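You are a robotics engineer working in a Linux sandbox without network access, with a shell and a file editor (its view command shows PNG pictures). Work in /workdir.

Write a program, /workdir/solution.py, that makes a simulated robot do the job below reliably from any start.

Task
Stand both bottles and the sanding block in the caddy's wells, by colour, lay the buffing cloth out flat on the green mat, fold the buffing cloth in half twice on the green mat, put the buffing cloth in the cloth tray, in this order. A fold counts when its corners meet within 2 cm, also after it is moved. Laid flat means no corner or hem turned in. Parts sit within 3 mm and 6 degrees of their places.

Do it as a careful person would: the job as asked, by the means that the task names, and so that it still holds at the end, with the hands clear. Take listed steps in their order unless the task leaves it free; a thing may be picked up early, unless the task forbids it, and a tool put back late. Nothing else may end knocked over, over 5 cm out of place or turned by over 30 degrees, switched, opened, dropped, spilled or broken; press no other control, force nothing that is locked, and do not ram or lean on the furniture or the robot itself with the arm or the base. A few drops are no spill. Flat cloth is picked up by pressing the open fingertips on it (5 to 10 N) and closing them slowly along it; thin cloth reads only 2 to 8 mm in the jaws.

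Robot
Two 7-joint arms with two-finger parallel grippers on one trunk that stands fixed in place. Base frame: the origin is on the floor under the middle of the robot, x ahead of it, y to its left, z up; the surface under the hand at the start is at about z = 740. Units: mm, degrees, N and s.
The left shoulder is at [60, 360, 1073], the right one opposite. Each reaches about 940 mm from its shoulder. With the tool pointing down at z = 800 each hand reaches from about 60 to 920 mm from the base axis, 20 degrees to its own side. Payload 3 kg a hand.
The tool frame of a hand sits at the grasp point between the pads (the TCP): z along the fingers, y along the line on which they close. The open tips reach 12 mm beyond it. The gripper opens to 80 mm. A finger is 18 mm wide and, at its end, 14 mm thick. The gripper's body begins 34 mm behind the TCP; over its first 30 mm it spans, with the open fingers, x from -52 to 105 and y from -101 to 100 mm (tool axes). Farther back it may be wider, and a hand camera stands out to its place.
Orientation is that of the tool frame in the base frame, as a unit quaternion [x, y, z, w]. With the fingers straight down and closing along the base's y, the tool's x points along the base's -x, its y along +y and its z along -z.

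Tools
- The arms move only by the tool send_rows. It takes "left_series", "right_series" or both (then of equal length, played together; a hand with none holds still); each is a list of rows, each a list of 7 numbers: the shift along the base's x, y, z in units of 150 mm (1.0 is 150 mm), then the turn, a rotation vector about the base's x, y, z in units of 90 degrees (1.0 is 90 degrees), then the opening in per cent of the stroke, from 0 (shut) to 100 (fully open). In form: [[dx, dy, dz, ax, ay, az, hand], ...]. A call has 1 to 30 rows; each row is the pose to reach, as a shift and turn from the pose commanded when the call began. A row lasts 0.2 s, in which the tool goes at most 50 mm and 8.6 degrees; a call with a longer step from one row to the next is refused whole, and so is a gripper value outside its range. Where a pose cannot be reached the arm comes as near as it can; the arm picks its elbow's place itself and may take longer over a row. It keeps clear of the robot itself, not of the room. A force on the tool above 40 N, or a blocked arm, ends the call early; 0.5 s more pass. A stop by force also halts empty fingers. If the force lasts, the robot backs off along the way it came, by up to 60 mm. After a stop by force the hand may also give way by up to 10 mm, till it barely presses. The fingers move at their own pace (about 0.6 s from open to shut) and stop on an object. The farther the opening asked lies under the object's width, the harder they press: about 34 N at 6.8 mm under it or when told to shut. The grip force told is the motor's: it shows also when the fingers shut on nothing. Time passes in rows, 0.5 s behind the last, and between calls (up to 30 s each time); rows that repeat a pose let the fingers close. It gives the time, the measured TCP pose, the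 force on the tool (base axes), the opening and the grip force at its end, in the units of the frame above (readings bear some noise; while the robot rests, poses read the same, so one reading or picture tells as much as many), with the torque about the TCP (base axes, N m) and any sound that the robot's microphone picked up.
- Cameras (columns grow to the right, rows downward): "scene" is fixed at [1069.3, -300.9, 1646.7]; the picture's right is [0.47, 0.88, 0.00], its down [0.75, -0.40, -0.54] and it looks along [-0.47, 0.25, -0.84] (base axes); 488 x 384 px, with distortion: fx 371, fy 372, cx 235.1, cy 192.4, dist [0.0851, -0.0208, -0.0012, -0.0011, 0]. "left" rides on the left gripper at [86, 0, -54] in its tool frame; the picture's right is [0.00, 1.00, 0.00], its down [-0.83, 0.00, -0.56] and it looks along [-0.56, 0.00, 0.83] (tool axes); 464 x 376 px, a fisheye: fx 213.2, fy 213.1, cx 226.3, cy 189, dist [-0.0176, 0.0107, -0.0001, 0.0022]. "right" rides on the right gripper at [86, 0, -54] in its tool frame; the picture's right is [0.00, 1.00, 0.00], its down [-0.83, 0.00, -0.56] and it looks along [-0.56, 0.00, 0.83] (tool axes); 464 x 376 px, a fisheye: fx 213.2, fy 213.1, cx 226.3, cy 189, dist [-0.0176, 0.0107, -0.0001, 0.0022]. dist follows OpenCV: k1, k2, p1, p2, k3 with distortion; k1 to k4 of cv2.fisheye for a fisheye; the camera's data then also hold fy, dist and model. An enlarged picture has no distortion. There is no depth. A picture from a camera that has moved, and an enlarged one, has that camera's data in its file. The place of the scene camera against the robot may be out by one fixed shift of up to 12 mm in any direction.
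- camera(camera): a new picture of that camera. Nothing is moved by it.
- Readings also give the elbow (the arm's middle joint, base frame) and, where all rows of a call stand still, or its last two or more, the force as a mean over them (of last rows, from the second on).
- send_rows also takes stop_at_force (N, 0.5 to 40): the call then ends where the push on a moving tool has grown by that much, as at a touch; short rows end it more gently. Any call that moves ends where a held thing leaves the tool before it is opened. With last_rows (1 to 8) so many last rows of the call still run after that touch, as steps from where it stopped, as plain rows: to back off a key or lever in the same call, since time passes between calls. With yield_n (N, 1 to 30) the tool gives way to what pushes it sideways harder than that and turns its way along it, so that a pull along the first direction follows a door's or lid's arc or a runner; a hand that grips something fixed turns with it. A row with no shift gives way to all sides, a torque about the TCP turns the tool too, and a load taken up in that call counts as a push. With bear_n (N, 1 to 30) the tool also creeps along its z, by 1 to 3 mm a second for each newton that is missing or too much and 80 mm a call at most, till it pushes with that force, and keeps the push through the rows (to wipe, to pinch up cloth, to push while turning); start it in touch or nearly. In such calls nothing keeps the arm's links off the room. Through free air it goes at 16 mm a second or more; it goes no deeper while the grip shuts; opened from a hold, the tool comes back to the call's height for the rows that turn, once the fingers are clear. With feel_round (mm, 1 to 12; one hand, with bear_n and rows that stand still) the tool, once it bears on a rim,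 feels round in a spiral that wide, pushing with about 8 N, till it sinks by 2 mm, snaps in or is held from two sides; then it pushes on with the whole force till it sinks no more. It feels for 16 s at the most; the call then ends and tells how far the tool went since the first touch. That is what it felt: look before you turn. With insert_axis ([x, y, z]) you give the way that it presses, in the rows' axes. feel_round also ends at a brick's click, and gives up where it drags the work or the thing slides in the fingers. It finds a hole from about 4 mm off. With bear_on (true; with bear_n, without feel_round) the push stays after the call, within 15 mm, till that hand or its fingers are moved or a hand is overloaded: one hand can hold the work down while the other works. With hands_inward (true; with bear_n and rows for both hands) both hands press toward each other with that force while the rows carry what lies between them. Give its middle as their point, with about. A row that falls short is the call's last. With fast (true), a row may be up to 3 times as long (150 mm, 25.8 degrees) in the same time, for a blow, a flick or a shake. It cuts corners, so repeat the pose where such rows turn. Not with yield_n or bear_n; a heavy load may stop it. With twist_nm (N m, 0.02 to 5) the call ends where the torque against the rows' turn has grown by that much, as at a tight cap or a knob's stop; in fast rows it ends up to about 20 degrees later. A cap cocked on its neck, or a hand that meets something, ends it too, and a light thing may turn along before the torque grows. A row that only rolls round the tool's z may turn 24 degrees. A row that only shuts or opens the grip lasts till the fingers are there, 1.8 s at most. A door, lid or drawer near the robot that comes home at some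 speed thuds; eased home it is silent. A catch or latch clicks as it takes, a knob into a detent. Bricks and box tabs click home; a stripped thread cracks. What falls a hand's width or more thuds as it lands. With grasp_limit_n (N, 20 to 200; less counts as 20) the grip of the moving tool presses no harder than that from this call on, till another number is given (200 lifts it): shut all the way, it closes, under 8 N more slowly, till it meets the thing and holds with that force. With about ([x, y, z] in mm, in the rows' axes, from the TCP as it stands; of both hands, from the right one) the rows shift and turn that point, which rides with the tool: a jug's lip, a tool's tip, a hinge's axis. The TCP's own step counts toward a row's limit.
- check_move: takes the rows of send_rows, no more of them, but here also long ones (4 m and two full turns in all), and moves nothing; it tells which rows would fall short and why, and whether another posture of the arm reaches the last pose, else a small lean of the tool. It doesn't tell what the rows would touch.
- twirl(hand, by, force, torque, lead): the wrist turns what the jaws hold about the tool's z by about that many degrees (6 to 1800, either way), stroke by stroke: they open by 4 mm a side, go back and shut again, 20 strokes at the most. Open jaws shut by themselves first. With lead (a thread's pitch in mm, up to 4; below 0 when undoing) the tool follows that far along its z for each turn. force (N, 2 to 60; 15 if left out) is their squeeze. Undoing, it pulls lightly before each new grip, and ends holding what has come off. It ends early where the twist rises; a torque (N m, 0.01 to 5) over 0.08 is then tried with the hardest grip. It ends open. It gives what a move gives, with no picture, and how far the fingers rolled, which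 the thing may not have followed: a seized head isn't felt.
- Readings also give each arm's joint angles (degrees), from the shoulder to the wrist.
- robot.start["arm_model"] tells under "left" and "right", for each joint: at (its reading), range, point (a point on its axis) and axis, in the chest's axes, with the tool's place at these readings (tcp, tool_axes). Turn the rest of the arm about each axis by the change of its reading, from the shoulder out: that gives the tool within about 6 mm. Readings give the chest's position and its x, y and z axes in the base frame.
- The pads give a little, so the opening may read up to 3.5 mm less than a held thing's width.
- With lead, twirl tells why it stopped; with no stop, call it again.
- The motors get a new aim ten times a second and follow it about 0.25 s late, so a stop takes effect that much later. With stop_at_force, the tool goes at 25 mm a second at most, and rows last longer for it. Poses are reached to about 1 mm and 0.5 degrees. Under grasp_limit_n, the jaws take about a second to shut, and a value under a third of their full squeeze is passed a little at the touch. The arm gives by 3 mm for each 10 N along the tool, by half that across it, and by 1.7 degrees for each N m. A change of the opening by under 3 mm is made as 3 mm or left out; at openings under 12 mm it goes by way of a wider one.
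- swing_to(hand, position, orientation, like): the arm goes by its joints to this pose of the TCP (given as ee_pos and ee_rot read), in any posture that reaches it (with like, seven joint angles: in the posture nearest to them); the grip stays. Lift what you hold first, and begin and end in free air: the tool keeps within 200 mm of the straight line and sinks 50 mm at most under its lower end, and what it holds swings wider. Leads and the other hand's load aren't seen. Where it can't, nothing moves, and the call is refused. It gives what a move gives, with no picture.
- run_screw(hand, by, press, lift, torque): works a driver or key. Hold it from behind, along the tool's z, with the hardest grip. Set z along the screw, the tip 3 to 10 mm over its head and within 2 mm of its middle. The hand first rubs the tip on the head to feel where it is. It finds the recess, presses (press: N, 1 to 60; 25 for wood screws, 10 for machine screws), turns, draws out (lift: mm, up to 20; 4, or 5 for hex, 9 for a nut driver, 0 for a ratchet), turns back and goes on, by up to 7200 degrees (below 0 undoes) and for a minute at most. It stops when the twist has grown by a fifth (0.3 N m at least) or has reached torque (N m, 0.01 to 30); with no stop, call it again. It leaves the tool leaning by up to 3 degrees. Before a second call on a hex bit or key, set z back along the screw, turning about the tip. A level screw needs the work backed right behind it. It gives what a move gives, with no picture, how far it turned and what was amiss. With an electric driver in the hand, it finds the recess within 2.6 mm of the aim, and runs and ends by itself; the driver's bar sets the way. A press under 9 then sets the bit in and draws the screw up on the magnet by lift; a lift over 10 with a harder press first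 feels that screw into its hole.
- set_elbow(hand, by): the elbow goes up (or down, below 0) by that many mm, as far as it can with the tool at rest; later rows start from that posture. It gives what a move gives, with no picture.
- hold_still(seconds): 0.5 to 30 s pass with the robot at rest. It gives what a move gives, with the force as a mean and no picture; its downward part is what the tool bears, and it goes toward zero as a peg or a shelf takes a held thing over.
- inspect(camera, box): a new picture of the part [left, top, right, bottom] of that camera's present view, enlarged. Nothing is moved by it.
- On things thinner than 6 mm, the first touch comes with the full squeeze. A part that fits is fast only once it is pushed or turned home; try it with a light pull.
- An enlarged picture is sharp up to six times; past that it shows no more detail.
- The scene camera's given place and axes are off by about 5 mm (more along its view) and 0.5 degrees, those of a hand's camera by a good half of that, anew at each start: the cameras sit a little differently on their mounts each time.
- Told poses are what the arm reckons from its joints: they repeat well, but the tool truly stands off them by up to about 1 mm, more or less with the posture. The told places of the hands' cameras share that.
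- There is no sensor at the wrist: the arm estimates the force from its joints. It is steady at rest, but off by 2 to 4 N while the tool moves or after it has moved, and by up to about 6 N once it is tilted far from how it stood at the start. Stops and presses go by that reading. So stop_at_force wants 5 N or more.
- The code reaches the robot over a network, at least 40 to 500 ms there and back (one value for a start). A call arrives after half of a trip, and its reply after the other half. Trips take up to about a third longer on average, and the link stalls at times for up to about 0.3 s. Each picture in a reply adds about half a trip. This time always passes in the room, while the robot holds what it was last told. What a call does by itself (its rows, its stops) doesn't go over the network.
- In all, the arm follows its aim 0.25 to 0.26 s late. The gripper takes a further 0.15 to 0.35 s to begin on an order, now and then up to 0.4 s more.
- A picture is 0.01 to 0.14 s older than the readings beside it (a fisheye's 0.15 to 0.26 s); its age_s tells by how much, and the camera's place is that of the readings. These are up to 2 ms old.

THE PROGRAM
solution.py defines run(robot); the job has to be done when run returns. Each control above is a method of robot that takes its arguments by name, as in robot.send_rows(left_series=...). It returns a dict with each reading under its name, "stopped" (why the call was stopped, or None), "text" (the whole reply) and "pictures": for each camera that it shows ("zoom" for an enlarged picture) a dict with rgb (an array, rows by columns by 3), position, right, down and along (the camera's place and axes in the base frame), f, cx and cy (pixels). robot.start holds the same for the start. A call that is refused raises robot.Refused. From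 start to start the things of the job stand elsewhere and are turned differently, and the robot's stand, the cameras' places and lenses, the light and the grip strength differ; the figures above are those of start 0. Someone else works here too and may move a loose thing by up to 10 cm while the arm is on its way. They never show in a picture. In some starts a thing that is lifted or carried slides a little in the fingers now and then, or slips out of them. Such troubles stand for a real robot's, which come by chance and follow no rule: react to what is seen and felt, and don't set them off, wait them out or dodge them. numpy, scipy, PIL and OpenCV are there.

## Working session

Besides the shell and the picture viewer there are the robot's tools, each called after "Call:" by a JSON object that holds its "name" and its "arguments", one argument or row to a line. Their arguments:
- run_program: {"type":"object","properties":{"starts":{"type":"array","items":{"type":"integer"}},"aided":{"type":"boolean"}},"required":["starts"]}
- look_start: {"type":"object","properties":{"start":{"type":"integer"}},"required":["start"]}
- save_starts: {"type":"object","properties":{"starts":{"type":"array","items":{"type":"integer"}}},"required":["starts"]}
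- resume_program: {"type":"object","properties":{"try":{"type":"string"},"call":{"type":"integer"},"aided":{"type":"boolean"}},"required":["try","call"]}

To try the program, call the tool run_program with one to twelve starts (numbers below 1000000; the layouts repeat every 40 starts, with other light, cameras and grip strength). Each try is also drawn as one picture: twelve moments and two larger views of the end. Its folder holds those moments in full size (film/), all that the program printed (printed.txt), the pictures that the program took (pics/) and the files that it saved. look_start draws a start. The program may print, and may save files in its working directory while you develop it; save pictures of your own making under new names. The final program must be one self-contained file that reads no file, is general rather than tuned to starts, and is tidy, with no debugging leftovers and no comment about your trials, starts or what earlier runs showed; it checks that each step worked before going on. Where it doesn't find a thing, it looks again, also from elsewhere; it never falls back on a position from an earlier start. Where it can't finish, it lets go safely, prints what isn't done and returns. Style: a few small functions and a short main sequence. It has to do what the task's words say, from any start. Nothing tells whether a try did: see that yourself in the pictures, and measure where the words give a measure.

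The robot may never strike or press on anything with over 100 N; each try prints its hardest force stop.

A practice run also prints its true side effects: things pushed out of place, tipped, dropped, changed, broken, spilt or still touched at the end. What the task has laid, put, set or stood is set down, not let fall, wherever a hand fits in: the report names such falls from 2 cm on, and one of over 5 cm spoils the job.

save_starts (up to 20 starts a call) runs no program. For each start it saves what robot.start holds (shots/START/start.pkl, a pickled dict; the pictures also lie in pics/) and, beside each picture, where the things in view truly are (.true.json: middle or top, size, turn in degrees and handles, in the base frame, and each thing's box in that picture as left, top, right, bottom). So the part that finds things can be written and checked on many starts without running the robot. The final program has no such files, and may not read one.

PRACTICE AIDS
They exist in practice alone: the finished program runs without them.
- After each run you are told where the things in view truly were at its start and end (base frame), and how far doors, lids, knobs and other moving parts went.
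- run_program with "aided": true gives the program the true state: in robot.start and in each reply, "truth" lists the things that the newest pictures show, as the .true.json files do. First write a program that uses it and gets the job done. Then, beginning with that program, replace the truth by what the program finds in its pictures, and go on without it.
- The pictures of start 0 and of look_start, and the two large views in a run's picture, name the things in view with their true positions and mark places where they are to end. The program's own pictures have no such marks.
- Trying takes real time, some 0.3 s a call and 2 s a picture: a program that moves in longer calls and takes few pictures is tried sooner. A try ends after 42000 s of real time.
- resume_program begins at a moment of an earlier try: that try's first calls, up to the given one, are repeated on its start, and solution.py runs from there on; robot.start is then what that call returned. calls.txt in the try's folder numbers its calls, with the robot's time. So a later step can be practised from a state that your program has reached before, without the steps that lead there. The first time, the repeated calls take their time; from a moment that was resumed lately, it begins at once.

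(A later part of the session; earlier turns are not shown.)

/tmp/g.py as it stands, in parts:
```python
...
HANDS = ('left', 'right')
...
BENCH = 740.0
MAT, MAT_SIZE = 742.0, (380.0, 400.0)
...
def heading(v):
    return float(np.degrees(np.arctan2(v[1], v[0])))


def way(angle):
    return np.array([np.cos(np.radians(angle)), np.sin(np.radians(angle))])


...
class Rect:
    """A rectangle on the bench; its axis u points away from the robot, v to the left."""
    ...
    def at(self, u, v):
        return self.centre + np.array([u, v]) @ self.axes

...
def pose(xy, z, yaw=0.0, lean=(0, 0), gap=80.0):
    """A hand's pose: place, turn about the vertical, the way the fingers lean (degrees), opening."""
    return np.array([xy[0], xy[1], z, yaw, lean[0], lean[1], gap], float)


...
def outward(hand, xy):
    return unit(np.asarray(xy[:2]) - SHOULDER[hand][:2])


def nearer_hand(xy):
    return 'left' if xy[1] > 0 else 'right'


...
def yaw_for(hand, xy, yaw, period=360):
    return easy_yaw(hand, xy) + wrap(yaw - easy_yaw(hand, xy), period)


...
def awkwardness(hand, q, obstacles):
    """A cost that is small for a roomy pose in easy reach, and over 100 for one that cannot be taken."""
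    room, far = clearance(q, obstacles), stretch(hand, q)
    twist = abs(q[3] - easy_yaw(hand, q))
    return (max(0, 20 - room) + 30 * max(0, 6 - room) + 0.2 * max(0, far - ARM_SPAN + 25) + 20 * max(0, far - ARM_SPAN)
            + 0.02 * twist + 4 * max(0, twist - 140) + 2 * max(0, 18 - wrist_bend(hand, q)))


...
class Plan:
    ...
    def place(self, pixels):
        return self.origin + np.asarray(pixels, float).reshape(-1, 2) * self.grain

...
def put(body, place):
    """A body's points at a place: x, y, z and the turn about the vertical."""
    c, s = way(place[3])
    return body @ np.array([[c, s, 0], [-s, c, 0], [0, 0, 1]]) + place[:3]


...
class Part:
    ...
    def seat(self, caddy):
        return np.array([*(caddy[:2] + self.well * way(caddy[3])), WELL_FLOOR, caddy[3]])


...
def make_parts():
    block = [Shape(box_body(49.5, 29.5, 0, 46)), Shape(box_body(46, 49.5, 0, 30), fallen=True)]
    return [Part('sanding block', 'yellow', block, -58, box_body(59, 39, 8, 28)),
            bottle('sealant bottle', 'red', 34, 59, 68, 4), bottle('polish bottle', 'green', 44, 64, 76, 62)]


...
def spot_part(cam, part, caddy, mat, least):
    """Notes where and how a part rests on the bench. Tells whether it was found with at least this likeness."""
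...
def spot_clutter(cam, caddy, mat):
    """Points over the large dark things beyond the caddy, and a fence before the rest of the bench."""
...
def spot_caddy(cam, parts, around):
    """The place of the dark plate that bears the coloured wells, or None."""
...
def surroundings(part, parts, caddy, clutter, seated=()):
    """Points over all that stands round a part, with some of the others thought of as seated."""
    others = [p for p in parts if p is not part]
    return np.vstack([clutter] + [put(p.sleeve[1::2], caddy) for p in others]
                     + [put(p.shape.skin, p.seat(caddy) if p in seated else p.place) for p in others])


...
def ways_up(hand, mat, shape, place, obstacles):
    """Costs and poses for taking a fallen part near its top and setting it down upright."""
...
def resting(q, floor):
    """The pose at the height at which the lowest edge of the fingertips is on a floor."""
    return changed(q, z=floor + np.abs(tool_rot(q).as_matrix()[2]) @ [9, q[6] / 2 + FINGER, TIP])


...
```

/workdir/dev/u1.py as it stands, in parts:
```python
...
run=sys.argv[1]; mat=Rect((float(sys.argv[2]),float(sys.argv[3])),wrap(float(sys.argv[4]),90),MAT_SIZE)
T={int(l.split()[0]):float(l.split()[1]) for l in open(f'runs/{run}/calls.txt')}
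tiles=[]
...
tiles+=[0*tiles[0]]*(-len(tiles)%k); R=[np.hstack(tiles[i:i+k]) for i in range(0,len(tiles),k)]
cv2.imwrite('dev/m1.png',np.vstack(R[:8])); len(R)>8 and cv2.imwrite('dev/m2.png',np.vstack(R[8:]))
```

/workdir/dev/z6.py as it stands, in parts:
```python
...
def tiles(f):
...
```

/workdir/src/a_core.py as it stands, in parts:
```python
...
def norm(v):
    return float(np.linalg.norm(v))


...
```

Call:
{"name": "run_program", "arguments": {
  "starts": [20,21,22,23,24,25,26,27,28,29,30,31]
}}

```text
start 20: the program ran to its end; ended at 1077 s after 445 calls; force stops 1, the hardest at 52 N; side effects: none; picture: runs/200_start20/film.png
truly, at the start (base frame, mm): polish bottle middle [930.0, -348.0, 790.0], turned -64.0 degrees; sealant bottle middle [688.0, -379.0, 786.0], turned 85.0 degrees; sanding block middle [837.0, -197.0, 763.0], turned -127.0 degrees; buffing cloth middle [669.0, 69.0, 764.0], its own corners [[705.0, 24.0, 743.0], [759.0, 67.0, 759.0], [584.0, 61.0, 743.0], [591.0, 5.0, 746.0]], 22% lying open; green mat top [655.0, 89.0, 742.0], turned 85.0 degrees; cloth tray top [821.0, 422.0, 744.0], turned 76.0 degrees; wiring chart middle [296.0, -672.0, 930.0], turned 85.0 degrees; breakout box middle [451.0, -686.0, 786.0], turned 85.0 degrees; left lamp cluster middle [442.0, -891.0, 804.0], turned 85.0 degrees; green plug middle [564.0, -620.0, 746.0], turned 85.0 degrees; right lamp cluster middle [478.0, -482.0, 804.0], turned 85.0 degrees; blue plug middle [569.0, -571.0, 746.0], turned 85.0 degrees; blue plug middle [573.0, -521.0, 746.0], turned 85.0 degrees; cloth tray middle [821.0, 422.0, 752.0], turned 76.0 degrees; red plug middle [577.0, -471.0, 746.0], turned 85.0 degrees; blue test lead middle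 [689.0, -556.0, 742.0]
truly, at the end (base frame, mm): polish bottle middle [763.0, -191.0, 798.0], turned 33.0 degrees; sealant bottle middle [705.0, -186.0, 794.0], turned -160.0 degrees; sanding block middle [642.0, -181.0, 771.0], turned -5.0 degrees; buffing cloth middle [841.0, 432.0, 749.0], its own corners [[762.0, 375.0, 745.0], [764.0, 372.0, 746.0], [764.0, 362.0, 745.0], [765.0, 373.0, 758.0]], 26% lying open; green mat top [655.0, 89.0, 742.0], turned 85.0 degrees; cloth tray top [821.0, 422.0, 744.0], turned 76.0 degrees; right lamp cluster middle [478.0, -482.0, 804.0], turned 85.0 degrees; wiring chart middle [296.0, -672.0, 930.0], turned 85.0 degrees

start 21: the program ran to its end; ended at 1490 s after 636 calls; force stops 0; side effects: none; picture: runs/200_start21/film.png
truly, at the start (base frame, mm): polish bottle middle [892.0, -326.0, 790.0], turned -52.0 degrees; sealant bottle middle [563.0, -364.0, 786.0], turned 13.0 degrees; sanding block middle [767.0, -419.0, 763.0], turned 75.0 degrees; buffing cloth middle [645.0, -57.0, 761.0], its own corners [[706.0, -66.0, 743.0], [720.0, 11.0, 759.0], [604.0, -101.0, 743.0], [660.0, -137.0, 744.0]], 24% lying open; green mat top [684.0, 7.0, 742.0], turned 82.0 degrees; cloth tray top [751.0, 355.0, 744.0], turned 65.0 degrees; wiring chart middle [286.0, -734.0, 930.0], turned 82.0 degrees; breakout box middle [439.0, -756.0, 786.0], turned 82.0 degrees; left lamp cluster middle [419.0, -960.0, 804.0], turned 82.0 degrees; right lamp cluster middle [477.0, -554.0, 804.0], turned 82.0 degrees; green plug middle [555.0, -697.0, 746.0], turned 82.0 degrees; blue plug middle [562.0, -647.0, 746.0], turned 82.0 degrees; blue plug middle [570.0, -598.0, 746.0], turned 82.0 degrees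; red plug middle [577.0, -548.0, 746.0], turned 82.0 degrees; blue test lead middle [684.0, -639.0, 742.0]; red plug middle [584.0, -499.0, 746.0], turned 82.0 degrees
truly, at the end (base frame, mm): polish bottle middle [777.0, -279.0, 798.0], turned -17.0 degrees; sealant bottle middle [719.0, -271.0, 794.0], turned -75.0 degrees; sanding block middle [658.0, -262.0, 771.0], turned -8.0 degrees; buffing cloth middle [763.0, 354.0, 752.0], its own corners [[673.0, 304.0, 756.0], [674.0, 311.0, 751.0], [679.0, 313.0, 747.0], [678.0, 317.0, 763.0]], 24% lying open; green mat top [684.0, 7.0, 742.0], turned 82.0 degrees; cloth tray top [751.0, 355.0, 744.0], turned 65.0 degrees; right lamp cluster middle [477.0, -554.0, 804.0], turned 82.0 degrees

start 22: the program ran to its end; ended at 2675 s after 1092 calls; force stops 0; side effects: none; picture: runs/200_start22/film.png
truly, at the start (base frame, mm): polish bottle middle [689.0, -423.0, 790.0], turned 178.0 degrees; sealant bottle middle [670.0, -317.0, 786.0], turned -173.0 degrees; sanding block middle [791.0, -349.0, 763.0], turned -74.0 degrees; buffing cloth middle [621.0, 55.0, 764.0], its own corners [[671.0, 57.0, 743.0], [676.0, 134.0, 767.0], [568.0, 6.0, 743.0], [622.0, -43.0, 748.0]], 23% lying open; green mat top [702.0, 38.0, 742.0], turned 88.0 degrees; cloth tray top [743.0, 390.0, 744.0], turned 104.0 degrees; right lamp cluster middle [552.0, -541.0, 804.0], turned 88.0 degrees; red plug middle [652.0, -475.0, 746.0], turned 88.0 degrees; cloth tray middle [743.0, 390.0, 752.0], turned 104.0 degrees
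truly, at the end (base frame, mm): polish bottle middle [822.0, -238.0, 798.0], turned -64.0 degrees; sealant bottle middle [764.0, -235.0, 794.0], turned -163.0 degrees; sanding block middle [702.0, -232.0, 771.0], turned 178.0 degrees; buffing cloth middle [742.0, 406.0, 749.0], its own corners [[696.0, 318.0, 745.0], [699.0, 333.0, 746.0], [695.0, 315.0, 752.0], [697.0, 327.0, 762.0]], 26% lying open; green mat top [702.0, 38.0, 742.0], turned 88.0 degrees; cloth tray top [743.0, 390.0, 744.0], turned 104.0 degrees; right lamp cluster middle [552.0, -541.0, 804.0], turned 88.0 degrees; wiring chart middle [378.0, -743.0, 930.0], turned 88.0 degrees
Spreading the cloth anew: the cloth is not folded in half.
Spreading the cloth anew: the corners of the first fold do not meet.

start 23: the program ran to its end; ended at 690 s after 315 calls; force stops 0; side effects: none; picture: runs/200_start23/film.png
truly, at the start (base frame, mm): polish bottle middle [478.0, 282.0, 790.0], turned -24.0 degrees; sealant bottle middle [741.0, 213.0, 786.0], turned 0.0 degrees; sanding block middle [644.0, 272.0, 763.0], turned 166.0 degrees; buffing cloth middle [730.0, -151.0, 759.0], its own corners [[676.0, -128.0, 743.0], [638.0, -180.0, 758.0], [791.0, -126.0, 744.0], [776.0, -43.0, 746.0]], 27% lying open; green mat top [699.0, -124.0, 742.0], turned -95.0 degrees; cloth tray top [593.0, -486.0, 744.0], turned -107.0 degrees; cloth tray middle [593.0, -486.0, 752.0], turned -107.0 degrees; polishing caddy middle [653.0, 151.0, 754.0], turned -5.0 degrees
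truly, at the end (base frame, mm): polish bottle middle [591.0, 156.0, 798.0], turned -1.0 degrees; sealant bottle middle [650.0, 151.0, 794.0], turned -6.0 degrees; sanding block middle [711.0, 146.0, 771.0], turned -5.0 degrees; buffing cloth middle [595.0, -509.0, 750.0], its own corners [[560.0, -418.0, 747.0], [558.0, -418.0, 751.0], [555.0, -426.0, 751.0], [557.0, -416.0, 745.0]], 24% lying open; green mat top [699.0, -124.0, 742.0], turned -95.0 degrees; cloth tray top [593.0, -486.0, 744.0], turned -107.0 degrees

start 24: the program ran to its end; ended at 2133 s after 835 calls; force stops 0; side effects: none; picture: runs/200_start24/film.png
truly, at the start (base frame, mm): polish bottle middle [592.0, 292.0, 790.0], turned 73.0 degrees; sealant bottle middle [843.0, 228.0, 786.0], turned 180.0 degrees; sanding block middle [818.0, 335.0, 763.0], turned -126.0 degrees; buffing cloth middle [767.0, -97.0, 763.0], its own corners [[733.0, -50.0, 743.0], [687.0, -84.0, 772.0], [851.0, -99.0, 745.0], [808.0, -23.0, 743.0]], 22% lying open; green mat top [703.0, -81.0, 742.0], turned -97.0 degrees; cloth tray top [592.0, -441.0, 744.0], turned -106.0 degrees; cloth tray middle [592.0, -441.0, 752.0], turned -106.0 degrees
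truly, at the end (base frame, mm): polish bottle middle [607.0, 204.0, 798.0], turned 58.0 degrees; sealant bottle middle [664.0, 196.0, 794.0], turned 52.0 degrees; sanding block middle [725.0, 188.0, 771.0], turned -7.0 degrees; buffing cloth middle [602.0, -439.0, 749.0], its own corners [[571.0, -343.0, 753.0], [565.0, -352.0, 760.0], [563.0, -351.0, 748.0], [574.0, -342.0, 752.0]], 26% lying open; green mat top [703.0, -81.0, 742.0], turned -97.0 degrees; cloth tray top [592.0, -441.0, 744.0], turned -106.0 degrees
Spreading the cloth anew: a corner of the cloth is turned in.

start 25: the program ran to its end; ended at 822 s after 356 calls; force stops 0; side effects: none; picture: runs/200_start25/film.png
truly, at the start (base frame, mm): polish bottle middle [406.0, 318.0, 790.0], turned 169.0 degrees; sealant bottle middle [736.0, 465.0, 786.0], turned -48.0 degrees; sanding block middle [597.0, 405.0, 763.0], turned -94.0 degrees; buffing cloth middle [747.0, 77.0, 764.0], its own corners [[697.0, 82.0, 743.0], [687.0, 4.0, 755.0], [780.0, 132.0, 748.0], [739.0, 177.0, 745.0]], 19% lying open; green mat top [744.0, -1.0, 742.0], turned -82.0 degrees; cloth tray top [775.0, -355.0, 744.0], turned -80.0 degrees; polishing caddy middle [639.0, 258.0, 754.0], turned 8.0 degrees; cloth tray middle [775.0, -355.0, 752.0], turned -80.0 degrees; red test lead middle [583.0, 523.0, 742.0]; red plug middle [704.0, 514.0, 746.0], turned -82.0 degrees; red plug middle [697.0, 563.0, 746.0], turned -82.0 degrees
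truly, at the end (base frame, mm): polish bottle middle [578.0, 249.0, 798.0], turned 160.0 degrees; sealant bottle middle [636.0, 258.0, 794.0], turned 48.0 degrees; sanding block middle [697.0, 265.0, 771.0], turned 7.0 degrees; buffing cloth middle [781.0, -361.0, 750.0], its own corners [[697.0, -309.0, 747.0], [701.0, -309.0, 752.0], [696.0, -310.0, 755.0], [695.0, -305.0, 745.0]], 25% lying open; green mat top [744.0, -1.0, 742.0], turned -82.0 degrees; cloth tray top [775.0, -355.0, 744.0], turned -80.0 degrees

start 26: the program ran to its end; ended at 3457 s after 1366 calls; force stops 2, the hardest at 48 N; side effects: none; picture: runs/200_start26/film.png
truly, at the start (base frame, mm): polish bottle middle [475.0, 428.0, 790.0], turned 77.0 degrees; sealant bottle middle [833.0, 437.0, 786.0], turned -165.0 degrees; sanding block middle [586.0, 487.0, 763.0], turned -88.0 degrees; buffing cloth middle [797.0, 172.0, 761.0], its own corners [[745.0, 157.0, 743.0], [750.0, 91.0, 751.0], [830.0, 226.0, 743.0], [739.0, 252.0, 743.0]], 24% lying open; green mat top [752.0, 103.0, 742.0], turned -79.0 degrees; cloth tray top [729.0, -265.0, 744.0], turned -97.0 degrees; polishing caddy middle [634.0, 356.0, 754.0], turned 11.0 degrees; red test lead middle [564.0, 618.0, 742.0]
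truly, at the end (base frame, mm): polish bottle middle [573.0, 345.0, 798.0], turned 66.0 degrees; sealant bottle middle [631.0, 355.0, 794.0], turned 78.0 degrees; sanding block middle [690.0, 366.0, 771.0], turned -169.0 degrees; buffing cloth middle [738.0, -283.0, 750.0], its own corners [[685.0, -211.0, 756.0], [692.0, -197.0, 745.0], [675.0, -200.0, 747.0], [693.0, -194.0, 745.0]], 26% lying open; green mat top [752.0, 103.0, 742.0], turned -79.0 degrees; cloth tray top [729.0, -265.0, 744.0], turned -97.0 degrees
Not done: folding and stowing the cloth (it lies in the tray, but its corners do not seem to meet).

start 27: the program ran to its end; ended at 2063 s after 941 calls; force stops 2, the hardest at 44 N; side effects: none; picture: runs/200_start27/film.png
truly, at the start (base frame, mm): polish bottle middle [861.0, -364.0, 790.0], turned 61.0 degrees; sealant bottle middle [527.0, -296.0, 786.0], turned -33.0 degrees; sanding block middle [723.0, -363.0, 763.0], turned -65.0 degrees; buffing cloth middle [679.0, 28.0, 761.0], its own corners [[735.0, 37.0, 743.0], [742.0, 109.0, 764.0], [639.0, -28.0, 743.0], [701.0, -64.0, 743.0]], 25% lying open; green mat top [678.0, 36.0, 742.0], turned 93.0 degrees; cloth tray top [679.0, 395.0, 744.0], turned 99.0 degrees; wiring chart middle [423.0, -766.0, 930.0], turned 93.0 degrees; right lamp cluster middle [578.0, -554.0, 804.0], turned 93.0 degrees; breakout box middle [578.0, -759.0, 786.0], turned 93.0 degrees; green plug middle [681.0, -680.0, 746.0], turned 93.0 degrees; blue plug middle [679.0, -630.0, 746.0], turned 93.0 degrees; left lamp cluster middle [596.0, -964.0, 804.0], turned 93.0 degrees; blue plug middle [677.0, -580.0, 746.0], turned 93.0 degrees; red plug middle [675.0, -530.0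, 746.0], turned 93.0 degrees
truly, at the end (base frame, mm): polish bottle middle [822.0, -228.0, 798.0], turned 96.0 degrees; sealant bottle middle [764.0, -230.0, 794.0], turned -85.0 degrees; sanding block middle [702.0, -233.0, 771.0], turned 3.0 degrees; buffing cloth middle [689.0, 401.0, 749.0], its own corners [[637.0, 320.0, 757.0], [641.0, 311.0, 757.0], [655.0, 310.0, 745.0], [642.0, 318.0, 751.0]], 27% lying open; green mat top [678.0, 36.0, 742.0], turned 93.0 degrees; cloth tray top [679.0, 395.0, 744.0], turned 99.0 degrees; right lamp cluster middle [576.0, -553.0, 804.0], turned 94.0 degrees; wiring chart middle [423.0, -766.0, 930.0], turned 93.0 degrees
Spreading the cloth anew: the corners of the folded cloth do not meet.

start 28: the program ran to its end; ended at 2676 s after 1137 calls; force stops 0; side effects: none; picture: runs/200_start28/film.png
truly, at the start (base frame, mm): polish bottle middle [951.0, -292.0, 790.0], turned 47.0 degrees; sealant bottle middle [528.0, -245.0, 786.0], turned 46.0 degrees; sanding block middle [652.0, -371.0, 763.0], turned -78.0 degrees; buffing cloth middle [745.0, 80.0, 762.0], its own corners [[803.0, 76.0, 743.0], [822.0, 148.0, 754.0], [673.0, 68.0, 753.0], [783.0, -6.0, 745.0]], 27% lying open; green mat top [725.0, 62.0, 742.0], turned 80.0 degrees; cloth tray top [782.0, 423.0, 744.0], turned 70.0 degrees; wiring chart middle [309.0, -669.0, 930.0], turned 80.0 degrees; breakout box middle [462.0, -695.0, 786.0], turned 80.0 degrees; right lamp cluster middle [504.0, -494.0, 804.0], turned 80.0 degrees; left lamp cluster middle [437.0, -899.0, 804.0], turned 80.0 degrees; green plug middle [579.0, -639.0, 746.0], turned 80.0 degrees; blue plug middle [588.0, -589.0, 746.0], turned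 80.0 degrees; blue plug middle [596.0, -540.0, 746.0], turned 80.0 degrees; cloth tray middle [782.0, 423.0, 752.0], turned 70.0 degrees
truly, at the end (base frame, mm): polish bottle middle [811.0, -227.0, 798.0], turned -25.0 degrees; sealant bottle middle [754.0, -216.0, 794.0], turned -51.0 degrees; sanding block middle [693.0, -206.0, 771.0], turned 170.0 degrees; buffing cloth middle [786.0, 435.0, 750.0], its own corners [[706.0, 386.0, 746.0], [697.0, 397.0, 746.0], [693.0, 386.0, 745.0], [703.0, 394.0, 762.0]], 26% lying open; green mat top [725.0, 62.0, 742.0], turned 80.0 degrees; cloth tray top [782.0, 423.0, 744.0], turned 70.0 degrees; right lamp cluster middle [504.0, -494.0, 804.0], turned 80.0 degrees; wiring chart middle [309.0, -669.0, 930.0], turned 80.0 degrees
Spreading the cloth anew: the corners of the folded cloth do not meet.

start 29: the program ran to its end; ended at 963 s after 411 calls; force stops 2, the hardest at 49 N; side effects: none; picture: runs/200_start29/film.png
truly, at the start (base frame, mm): polish bottle middle [902.0, -357.0, 790.0], turned 143.0 degrees; sealant bottle middle [536.0, -259.0, 786.0], turned 136.0 degrees; sanding block middle [752.0, -352.0, 763.0], turned -153.0 degrees; buffing cloth middle [676.0, 6.0, 761.0], its own corners [[723.0, -51.0, 743.0], [774.0, 8.0, 760.0], [620.0, 12.0, 743.0], [621.0, -73.0, 743.0]], 25% lying open; cloth tray top [817.0, 371.0, 744.0], turned 72.0 degrees; wiring chart middle [396.0, -759.0, 930.0], turned 88.0 degrees; right lamp cluster middle [568.0, -561.0, 804.0], turned 88.0 degrees; breakout box middle [551.0, -765.0, 786.0], turned 88.0 degrees; cloth tray middle [817.0, 371.0, 752.0], turned 72.0 degrees
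truly, at the end (base frame, mm): polish bottle middle [839.0, -257.0, 798.0], turned -168.0 degrees; sealant bottle middle [781.0, -254.0, 794.0], turned 50.0 degrees; sanding block middle [720.0, -253.0, 771.0], turned 177.0 degrees; buffing cloth middle [828.0, 381.0, 749.0], its own corners [[742.0, 338.0, 752.0], [744.0, 325.0, 746.0], [747.0, 327.0, 746.0], [743.0, 331.0, 745.0]], 26% lying open; green mat top [719.0, 18.0, 742.0], turned 88.0 degrees; cloth tray top [817.0, 371.0, 744.0], turned 72.0 degrees; right lamp cluster middle [568.0, -561.0, 804.0], turned 88.0 degrees; wiring chart middle [396.0, -759.0, 930.0], turned 88.0 degrees

start 30: the program ran to its end; ended at 767 s after 326 calls; force stops 1, the hardest at 40 N; side effects: none; picture: runs/200_start30/film.png
truly, at the start (base frame, mm): polish bottle middle [938.0, -256.0, 790.0], turned 154.0 degrees; sealant bottle middle [631.0, -279.0, 786.0], turned 54.0 degrees; sanding block middle [633.0, -394.0, 763.0], turned -133.0 degrees; buffing cloth middle [656.0, -22.0, 763.0], its own corners [[695.0, -62.0, 743.0], [742.0, -19.0, 756.0], [583.0, -43.0, 743.0], [629.0, -110.0, 743.0]], 23% lying open; green mat top [674.0, 1.0, 742.0], turned 98.0 degrees; cloth tray top [681.0, 376.0, 744.0], turned 69.0 degrees; right lamp cluster middle [626.0, -596.0, 804.0], turned 98.0 degrees; cloth tray middle [681.0, 376.0, 752.0], turned 69.0 degrees; red plug middle [714.0, -513.0, 746.0], turned 98.0 degrees; polishing caddy middle [779.0, -258.0, 754.0], turned -172.0 degrees; red plug middle [721.0, -563.0, 746.0], turned 98.0 degrees; blue plug middle [727.0, -612.0, 746.0], turned 98.0 degrees
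truly, at the end (base frame, mm): polish bottle middle [863.0, -338.0, 761.0], turned 11.0 degrees; sealant bottle middle [783.0, -257.0, 794.0], turned 4.0 degrees; sanding block middle [722.0, -265.0, 771.0], turned -172.0 degrees; buffing cloth middle [656.0, -22.0, 763.0], its own corners [[695.0, -62.0, 743.0], [742.0, -19.0, 756.0], [583.0, -43.0, 743.0], [629.0, -110.0, 743.0]], 23% lying open; green mat top [674.0, 1.0, 742.0], turned 98.0 degrees; cloth tray top [681.0, 376.0, 744.0], turned 69.0 degrees
Not done: filling the caddy; folding and stowing the cloth (not in the caddy: polish bottle).

start 31: the program ran to its end; ended at 4504 s after 1902 calls; force stops 12, the hardest at 93 N; side effects: none; picture: runs/200_start31/film.png
truly, at the start (base frame, mm): polish bottle middle [439.0, 486.0, 790.0], turned 163.0 degrees; sealant bottle middle [758.0, 559.0, 786.0], turned -156.0 degrees; sanding block middle [553.0, 611.0, 763.0], turned 149.0 degrees; buffing cloth middle [706.0, 212.0, 760.0], its own corners [[648.0, 202.0, 743.0], [646.0, 123.0, 752.0], [716.0, 244.0, 758.0], [685.0, 301.0, 745.0]], 24% lying open; green mat top [708.0, 167.0, 742.0], turned -78.0 degrees; cloth tray top [636.0, -193.0, 744.0], turned -72.0 degrees; cloth tray middle [636.0, -193.0, 752.0], turned -72.0 degrees; blue test lead middle [490.0, 775.0, 742.0]; red test lead middle [510.0, 677.0, 742.0]
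truly, at the end (base frame, mm): polish bottle middle [524.0, 406.0, 798.0], turned 168.0 degrees; sealant bottle middle [581.0, 417.0, 794.0], turned -133.0 degrees; sanding block middle [642.0, 429.0, 771.0], turned -168.0 degrees; buffing cloth middle [802.0, -177.0, 750.0], its own corners [[766.0, -85.0, 745.0], [754.0, -88.0, 750.0], [760.0, -91.0, 760.0], [755.0, -94.0, 748.0]], 26% lying open; green mat top [708.0, 167.0, 742.0], turned -78.0 degrees; cloth tray top [808.0, -165.0, 744.0], turned -19.0 degrees
Spreading the cloth anew: the corners of the folded cloth do not meet.
Spreading the cloth anew: a corner of the cloth is turned in.
```

```bash
cd /workdir && cat > dev/ms.py <<'E'
import sys,numpy as np,json
for l in sys.stdin:
    n,c=l.split(' ',1); C=np.array(json.loads(c),float); D=np.linalg.norm(C[:,None]-C,axis=2); X=np.linalg.norm((C[:,None]-C)[...,:2],axis=2)
    print(n,'3D %.1f xy %.1f'%(D.max(),X.max()),'neighbours',[round(D[i,(i+1)%4]) for i in range(4)],'diag',round(D[0,2]),round(D[1,3]),'from mean %.1f'%np.linalg.norm(C-C.mean(0),axis=1).max())
E
python3 dev/ms.py <<'E'
20 [[762.0, 375.0, 745.0], [764.0, 372.0, 746.0], [764.0, 362.0, 745.0], [765.0, 373.0, 758.0]]
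21 [[673.0, 304.0, 756.0], [674.0, 311.0, 751.0], [679.0, 313.0, 747.0], [678.0, 317.0, 763.0]]
22 [[696.0, 318.0, 745.0], [699.0, 333.0, 746.0], [695.0, 315.0, 752.0], [697.0, 327.0, 762.0]]
23 [[560.0, -418.0, 747.0], [558.0, -418.0, 751.0], [555.0, -426.0, 751.0], [557.0, -416.0, 745.0]]
24 [[571.0, -343.0, 753.0], [565.0, -352.0, 760.0], [563.0, -351.0, 748.0], [574.0, -342.0, 752.0]]
25 [[697.0, -309.0, 747.0], [701.0, -309.0, 752.0], [696.0, -310.0, 755.0], [695.0, -305.0, 745.0]]
26 [[685.0, -211.0, 756.0], [692.0, -197.0, 745.0], [675.0, -200.0, 747.0], [693.0, -194.0, 745.0]]
27 [[637.0, 320.0, 757.0], [641.0, 311.0, 757.0], [655.0, 310.0, 745.0], [642.0, 318.0, 751.0]]
28 [[706.0, 386.0, 746.0], [697.0, 397.0, 746.0], [693.0, 386.0, 745.0], [703.0, 394.0, 762.0]]
29 [[742.0, 338.0, 752.0], [744.0, 325.0, 746.0], [747.0, 327.0, 746.0], [743.0, 331.0, 745.0]]
31 [[766.0, -85.0, 745.0], [754.0, -88.0, 750.0], [760.0, -91.0, 760.0], [755.0, -94.0, 748.0]]
E
```

```text
20 3D 17.1 xy 13.2 neighbours [4, 10, 17, 13] diag 13 12 from mean 9.9
21 3D 16.5 xy 13.9 neighbours [9, 7, 17, 16] diag 14 14 from mean 10.7
22 3D 19.4 xy 18.4 neighbours [15, 19, 16, 19] diag 8 17 from mean 11.4
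23 3D 11.8 xy 10.2 neighbours [4, 9, 12, 4] diag 10 6 from mean 7.4
24 3D 15.7 xy 14.2 neighbours [13, 12, 15, 3] diag 12 16 from mean 9.0
25 3D 11.2 xy 7.2 neighbours [6, 6, 11, 5] diag 8 10 from mean 6.2
26 3D 21.8 xy 19.0 neighbours [19, 17, 19, 22] diag 17 3 from mean 13.1
27 3D 23.8 xy 20.6 neighbours [10, 18, 16, 8] diag 24 9 from mean 14.3
28 3D 21.3 xy 14.2 neighbours [14, 12, 21, 18] diag 13 17 from mean 13.1
29 3D 14.5 xy 13.2 neighbours [14, 4, 6, 10] diag 13 6 from mean 9.3
31 3D 17.2 xy 14.2 neighbours [13, 12, 13, 15] diag 17 6 from mean 10.3
```

View /workdir/runs/200_start30/film.png

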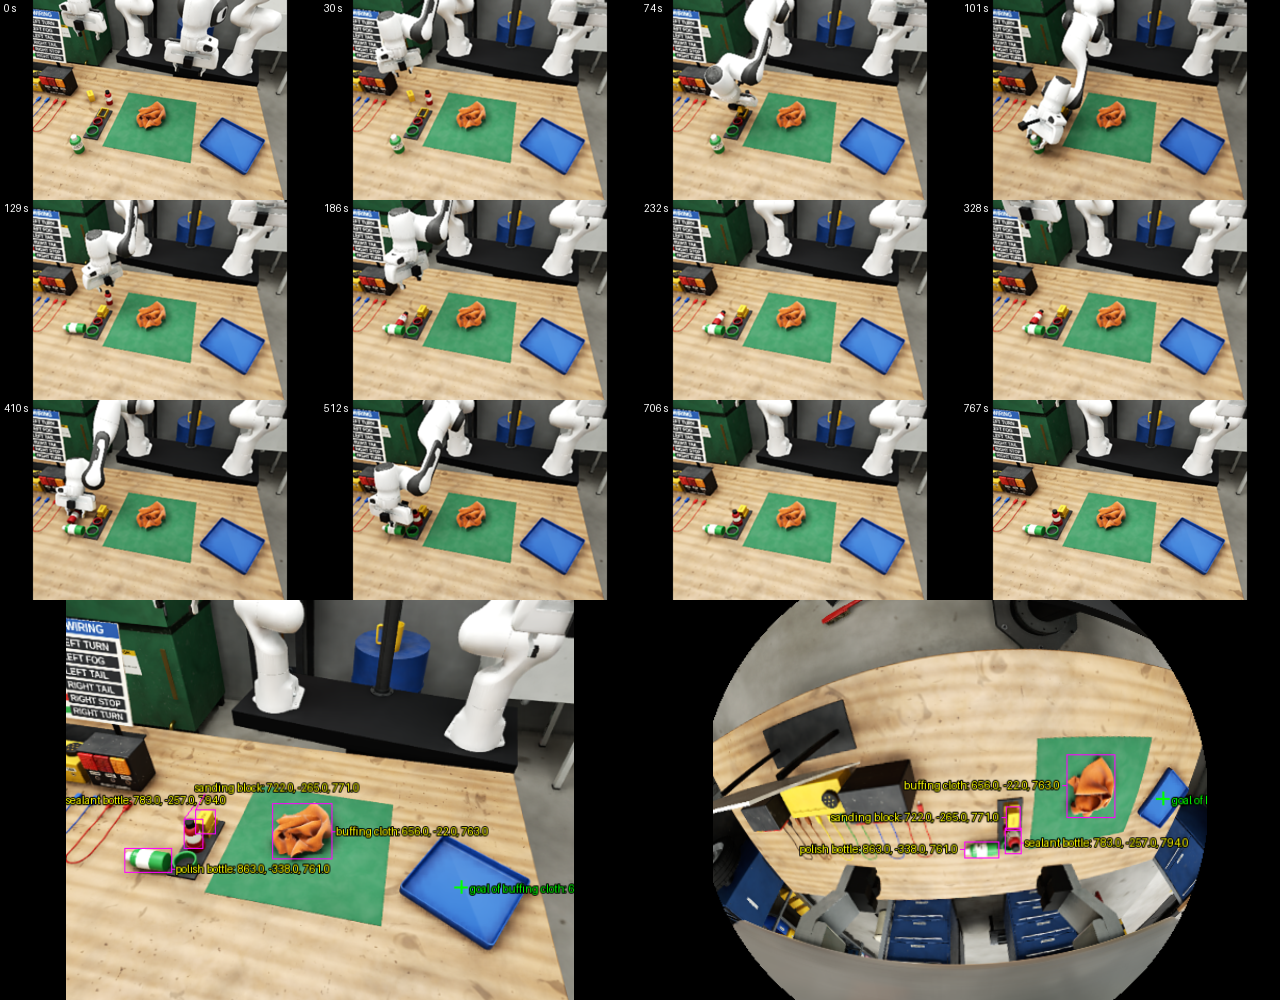

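View /workdir/runs/200_start31/film.png

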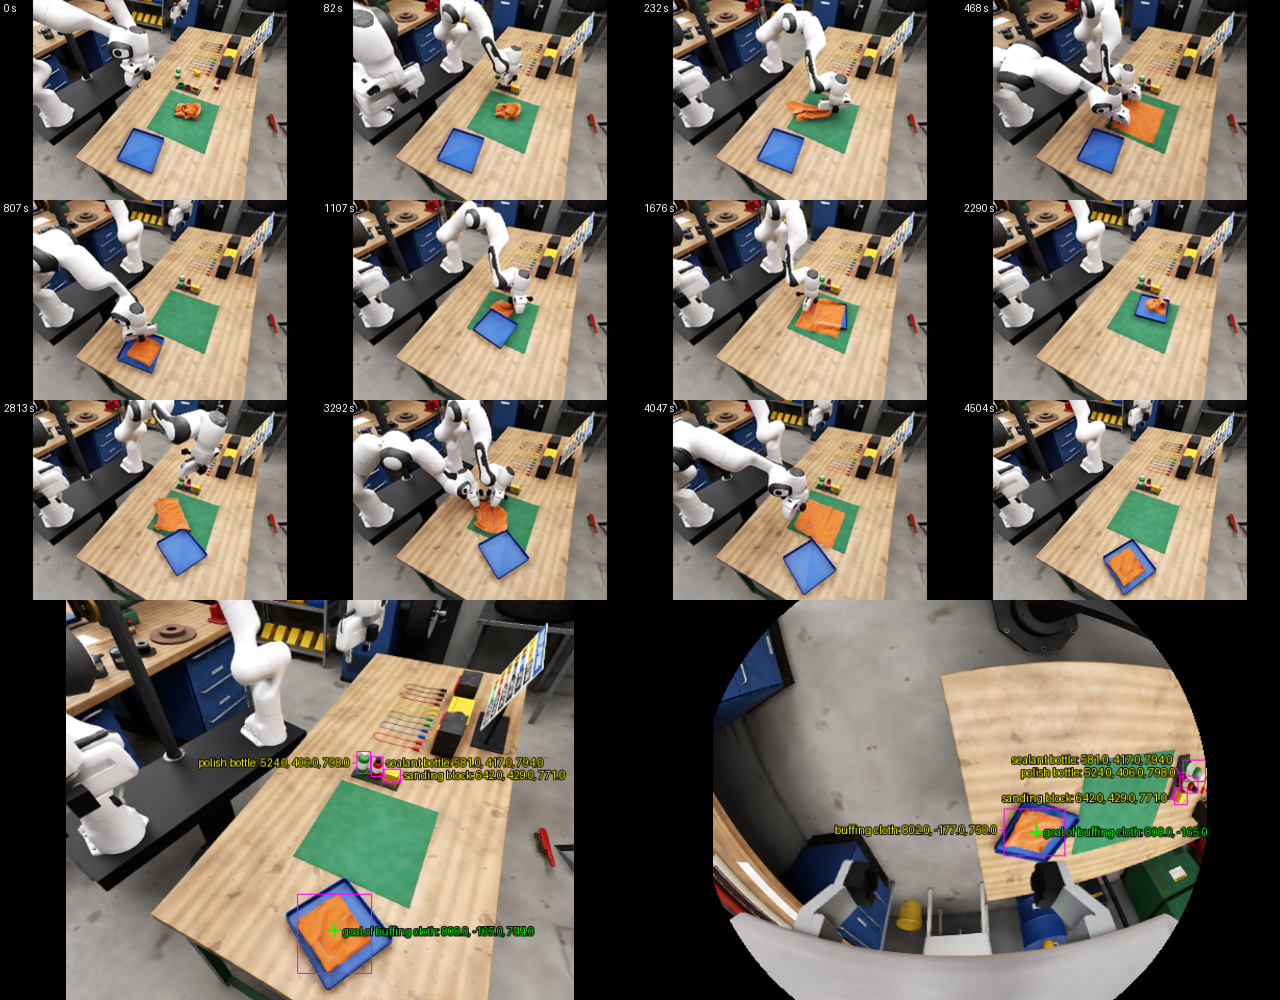

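```bash
cd /workdir; cp solution.py /tmp/g.py; cat > dev/u2.py <<'E'
"""montage of the raw pictures of a run between two times: u2.py run t0 t1 [size] [cols]"""
import sys,glob,numpy as np,cv2
run=sys.argv[1]; a,b=float(sys.argv[2]),float(sys.argv[3]); S=int(sys.argv[4]) if len(sys.argv)>4 else 260; k=int(sys.argv[5]) if len(sys.argv)>5 else 6
T={int(l.split()[0]):float(l.split()[1]) for l in open(f'runs/{run}/calls.txt')}; tiles=[]
for f in sorted(glob.glob(f'runs/{run}/pics/*.png'),key=lambda f:int(f.split('/')[-1].split('_')[0])):
    n=int(f.split('/')[-1].split('_')[0])
    if a<=T.get(n,-1)<=b:
        im=cv2.imread(f); s=S/max(im.shape[:2]); im=cv2.resize(im,None,fx=s,fy=s,interpolation=cv2.INTER_AREA); t=np.zeros((S,S,3),np.uint8); t[:im.shape[0],:im.shape[1]]=im[:S,:S]
        cv2.putText(t,f'{n} {T[n]:.0f}s',(2,S-5),0,.5,(255,255,255),1); tiles.append(t)
print(len(tiles)); tiles+=[0*tiles[0]]*(-len(tiles)%k); cv2.imwrite('dev/m1.png',np.vstack([np.hstack(tiles[i:i+k]) for i in range(0,len(tiles),k)]))
E
rm -f dev/m1.png; python3 dev/u2.py 200_start31 640 1120 220 8
```

```text
39
```

View /workdir/dev/m1.png

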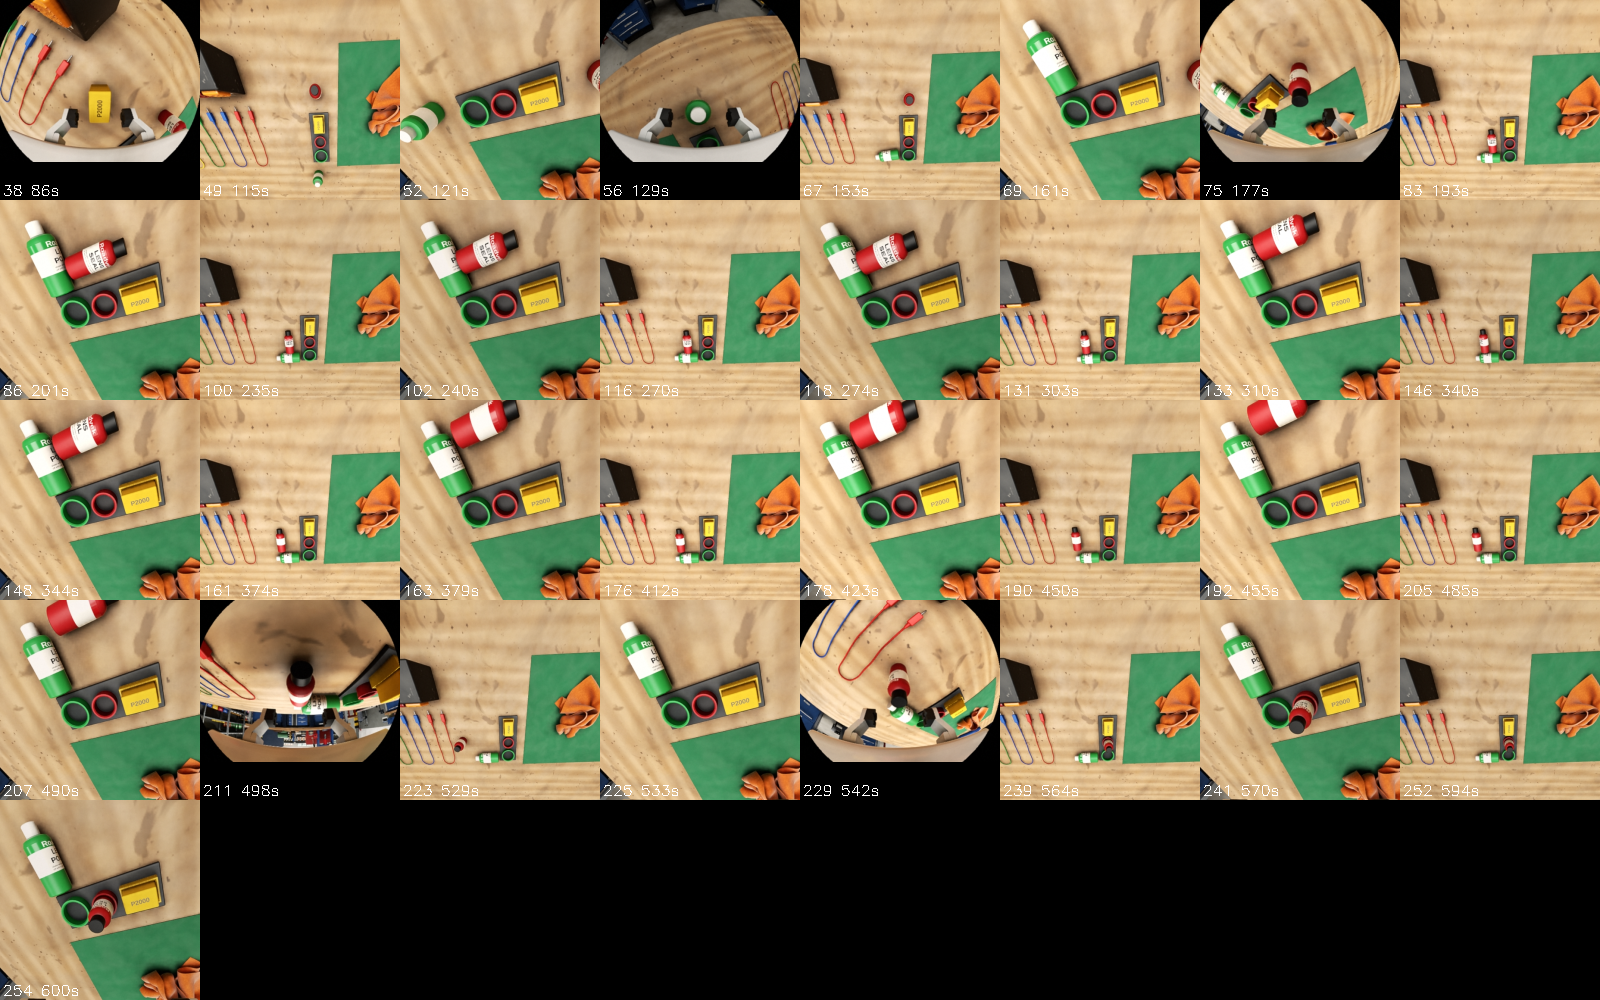

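```bash
cd /workdir; rm -f dev/m1.png; python3 dev/u2.py 200_start30 80 620 200 8; awk '$2>95 && $2<135' runs/200_start30/calls.txt | tr '\n' ';'
```

```text
33
42 98.1 s send_rows;43 98.3 s camera;44 101.4 s send_rows;45 103.9 s send_rows;46 106.5 s send_rows;47 108.0 s send_rows;48 109.1 s send_rows;49 114.9 s send_rows;50 116.8 s swing_to;51 117.1 s inspect;52 120.7 s send_rows;53 120.9 s inspect;54 123.4 s swing_to;55 125.6 s send_rows;56 129.2 s send_rows;57 129.4 s camera;58 132.5 s send_rows;59 134.4 s send_rows;
```

View /workdir/dev/m1.png

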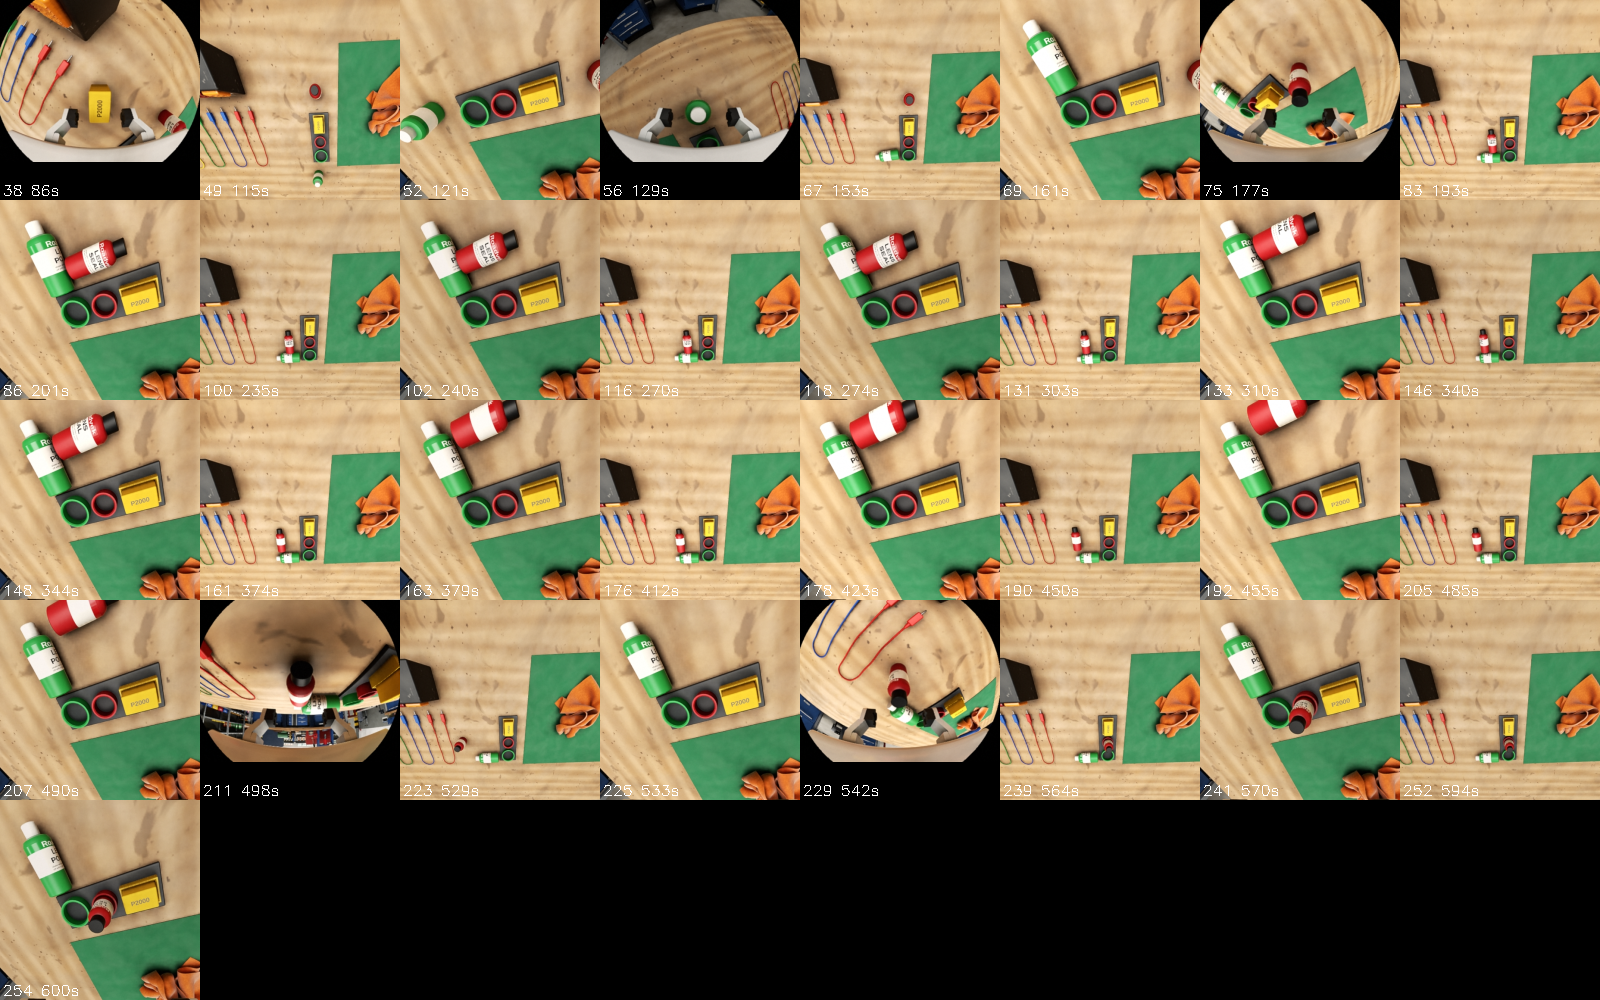

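```bash
cd /workdir && cat > /tmp/t30.py <<'E'
import sys,json,glob; sys.path.insert(0,'/tmp'); from g import *
import g
def load(n):
    f=glob.glob(f'runs/200_start30/pics/{n:03d}_*.json')[0]; c={k:np.array(v) if isinstance(v,list) else v for k,v in json.load(open(f)).items()}; c['rgb']=cv2.imread(f[:-4]+'png')[:,:,::-1].copy(); return c
mat=Rect((674,1),8,MAT_SIZE); parts=make_parts(); cam=load(252); caddy=spot_caddy(cam,parts,mat.at(0,-310)); print(caddy.round())
for p in parts[:2]: p.place=p.seat(caddy)
part=parts[2]; print(spot_part(cam,part,caddy,mat,.6),part.place.round(),part.shape.fallen,part.shape.top,part.shape.size)
clutter=spot_clutter(cam,caddy,mat); sleeves=np.vstack([put(p.sleeve[1::2],caddy) for p in parts]); ob=np.vstack([surroundings(part,parts,caddy,clutter),sleeves])
best=lambda s:min(ways_up('right',mat,part.shape,part.place+[*s,0,0],ob),key=first)
print(round(best((0,0))[0]),[(a,round(best(35*way(a))[0])) for a in range(0,360,45)],[(d,round(best((-d,0))[0]),round(best((-d,-40))[0])) for d in (20,40,60,80,100,130)])
away=min(map(way, range(0, 360, 45)), key=lambda w: best(35 * w)[0]); xy=part.place[:2]; floor=BENCH+part.shape.top-3
o=[(awkwardness(h, q, ob) + tilt + turn % 180 / 9 + 9 * (h != nearer_hand(xy)), h, q) for h in HANDS for turn in range(0, 360, 90) for tilt in (0, 15, 30) for q in [resting(pose(xy, 0, yaw_for(h, xy, heading(away) + turn), tilt * outward(h, xy), 0), floor)]]
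print([(round(c),h,q.round().tolist()) for c,h,q in sorted(o,key=first)[:2]])
import pickle; pickle.dump((ob,part.place,caddy),open('/tmp/t30.pkl','wb'))
E
python3 /tmp/t30.py; awk '$2>564 && $2<640 {print $2,$4}' runs/200_start30/calls.txt | tr '\n' ';'; ls runs/200_start30/pics | tail -3; tail -1 runs/200_start30/calls.txt
```

```text
[ 782. -257.  740.    7.]
True [ 862. -328.  740.  278.] True 44.0 [75. 44. 44.]
754 [(0, 1475), (45, 1272), (90, 904), (135, 297), (180, 177), (225, 266), (270, 788), (315, 1290)] [(20, 343, 385), (40, 165, 152), (60, 97, 87), (80, 84, 79), (100, 95, 82), (130, 76, 76)]
[(16, 'right', [862.0, -328.0, 795.0, -0.0, 15.0, 1.0, 0.0]), (18, 'right', [862.0, -328.0, 795.0, 180.0, 15.0, 1.0, 0.0])]
565.9 swing_to;569.9 send_rows;571.6 send_rows;574.2 send_rows;577.7 send_rows;579.0 send_rows;582.2 send_rows;584.9 swing_to;587.4 send_rows;589.8 swing_to;590.0 inspect;593.6 send_rows;593.9 inspect;595.9 swing_to;599.9 send_rows;601.7 send_rows;604.2 send_rows;607.7 send_rows;609.1 send_rows;612.2 send_rows;614.9 swing_to;617.6 send_rows;620.0 swing_to;620.2 inspect;623.8 send_rows;624.0 inspect;626.1 swing_to;630.2 send_rows;631.9 send_rows;634.4 send_rows;638.0 send_rows;639.3 send_rows;363_zoom.png
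366_zoom.json
366_zoom.png
326 766.6 s send_rows
```

```bash
cd /workdir && rm -f dev/m1.png dev/m2.png; python3 dev/u1.py 200_start26 752 103 -79
```

```text
0Traceback (most recent call last):
  File "/workdir/dev/u1.py", line 22, in <module>
    tiles+=[0*tiles[0]]*(-len(tiles)%k); R=[np.hstack(tiles[i:i+k]) for i in range(0,len(tiles),k)]
              ~~~~~^^^
IndexError: list index out of range
```

View /workdir/dev/m1.png

```text
The path /workdir/dev/m1.png does not exist. Please provide a valid path.
```

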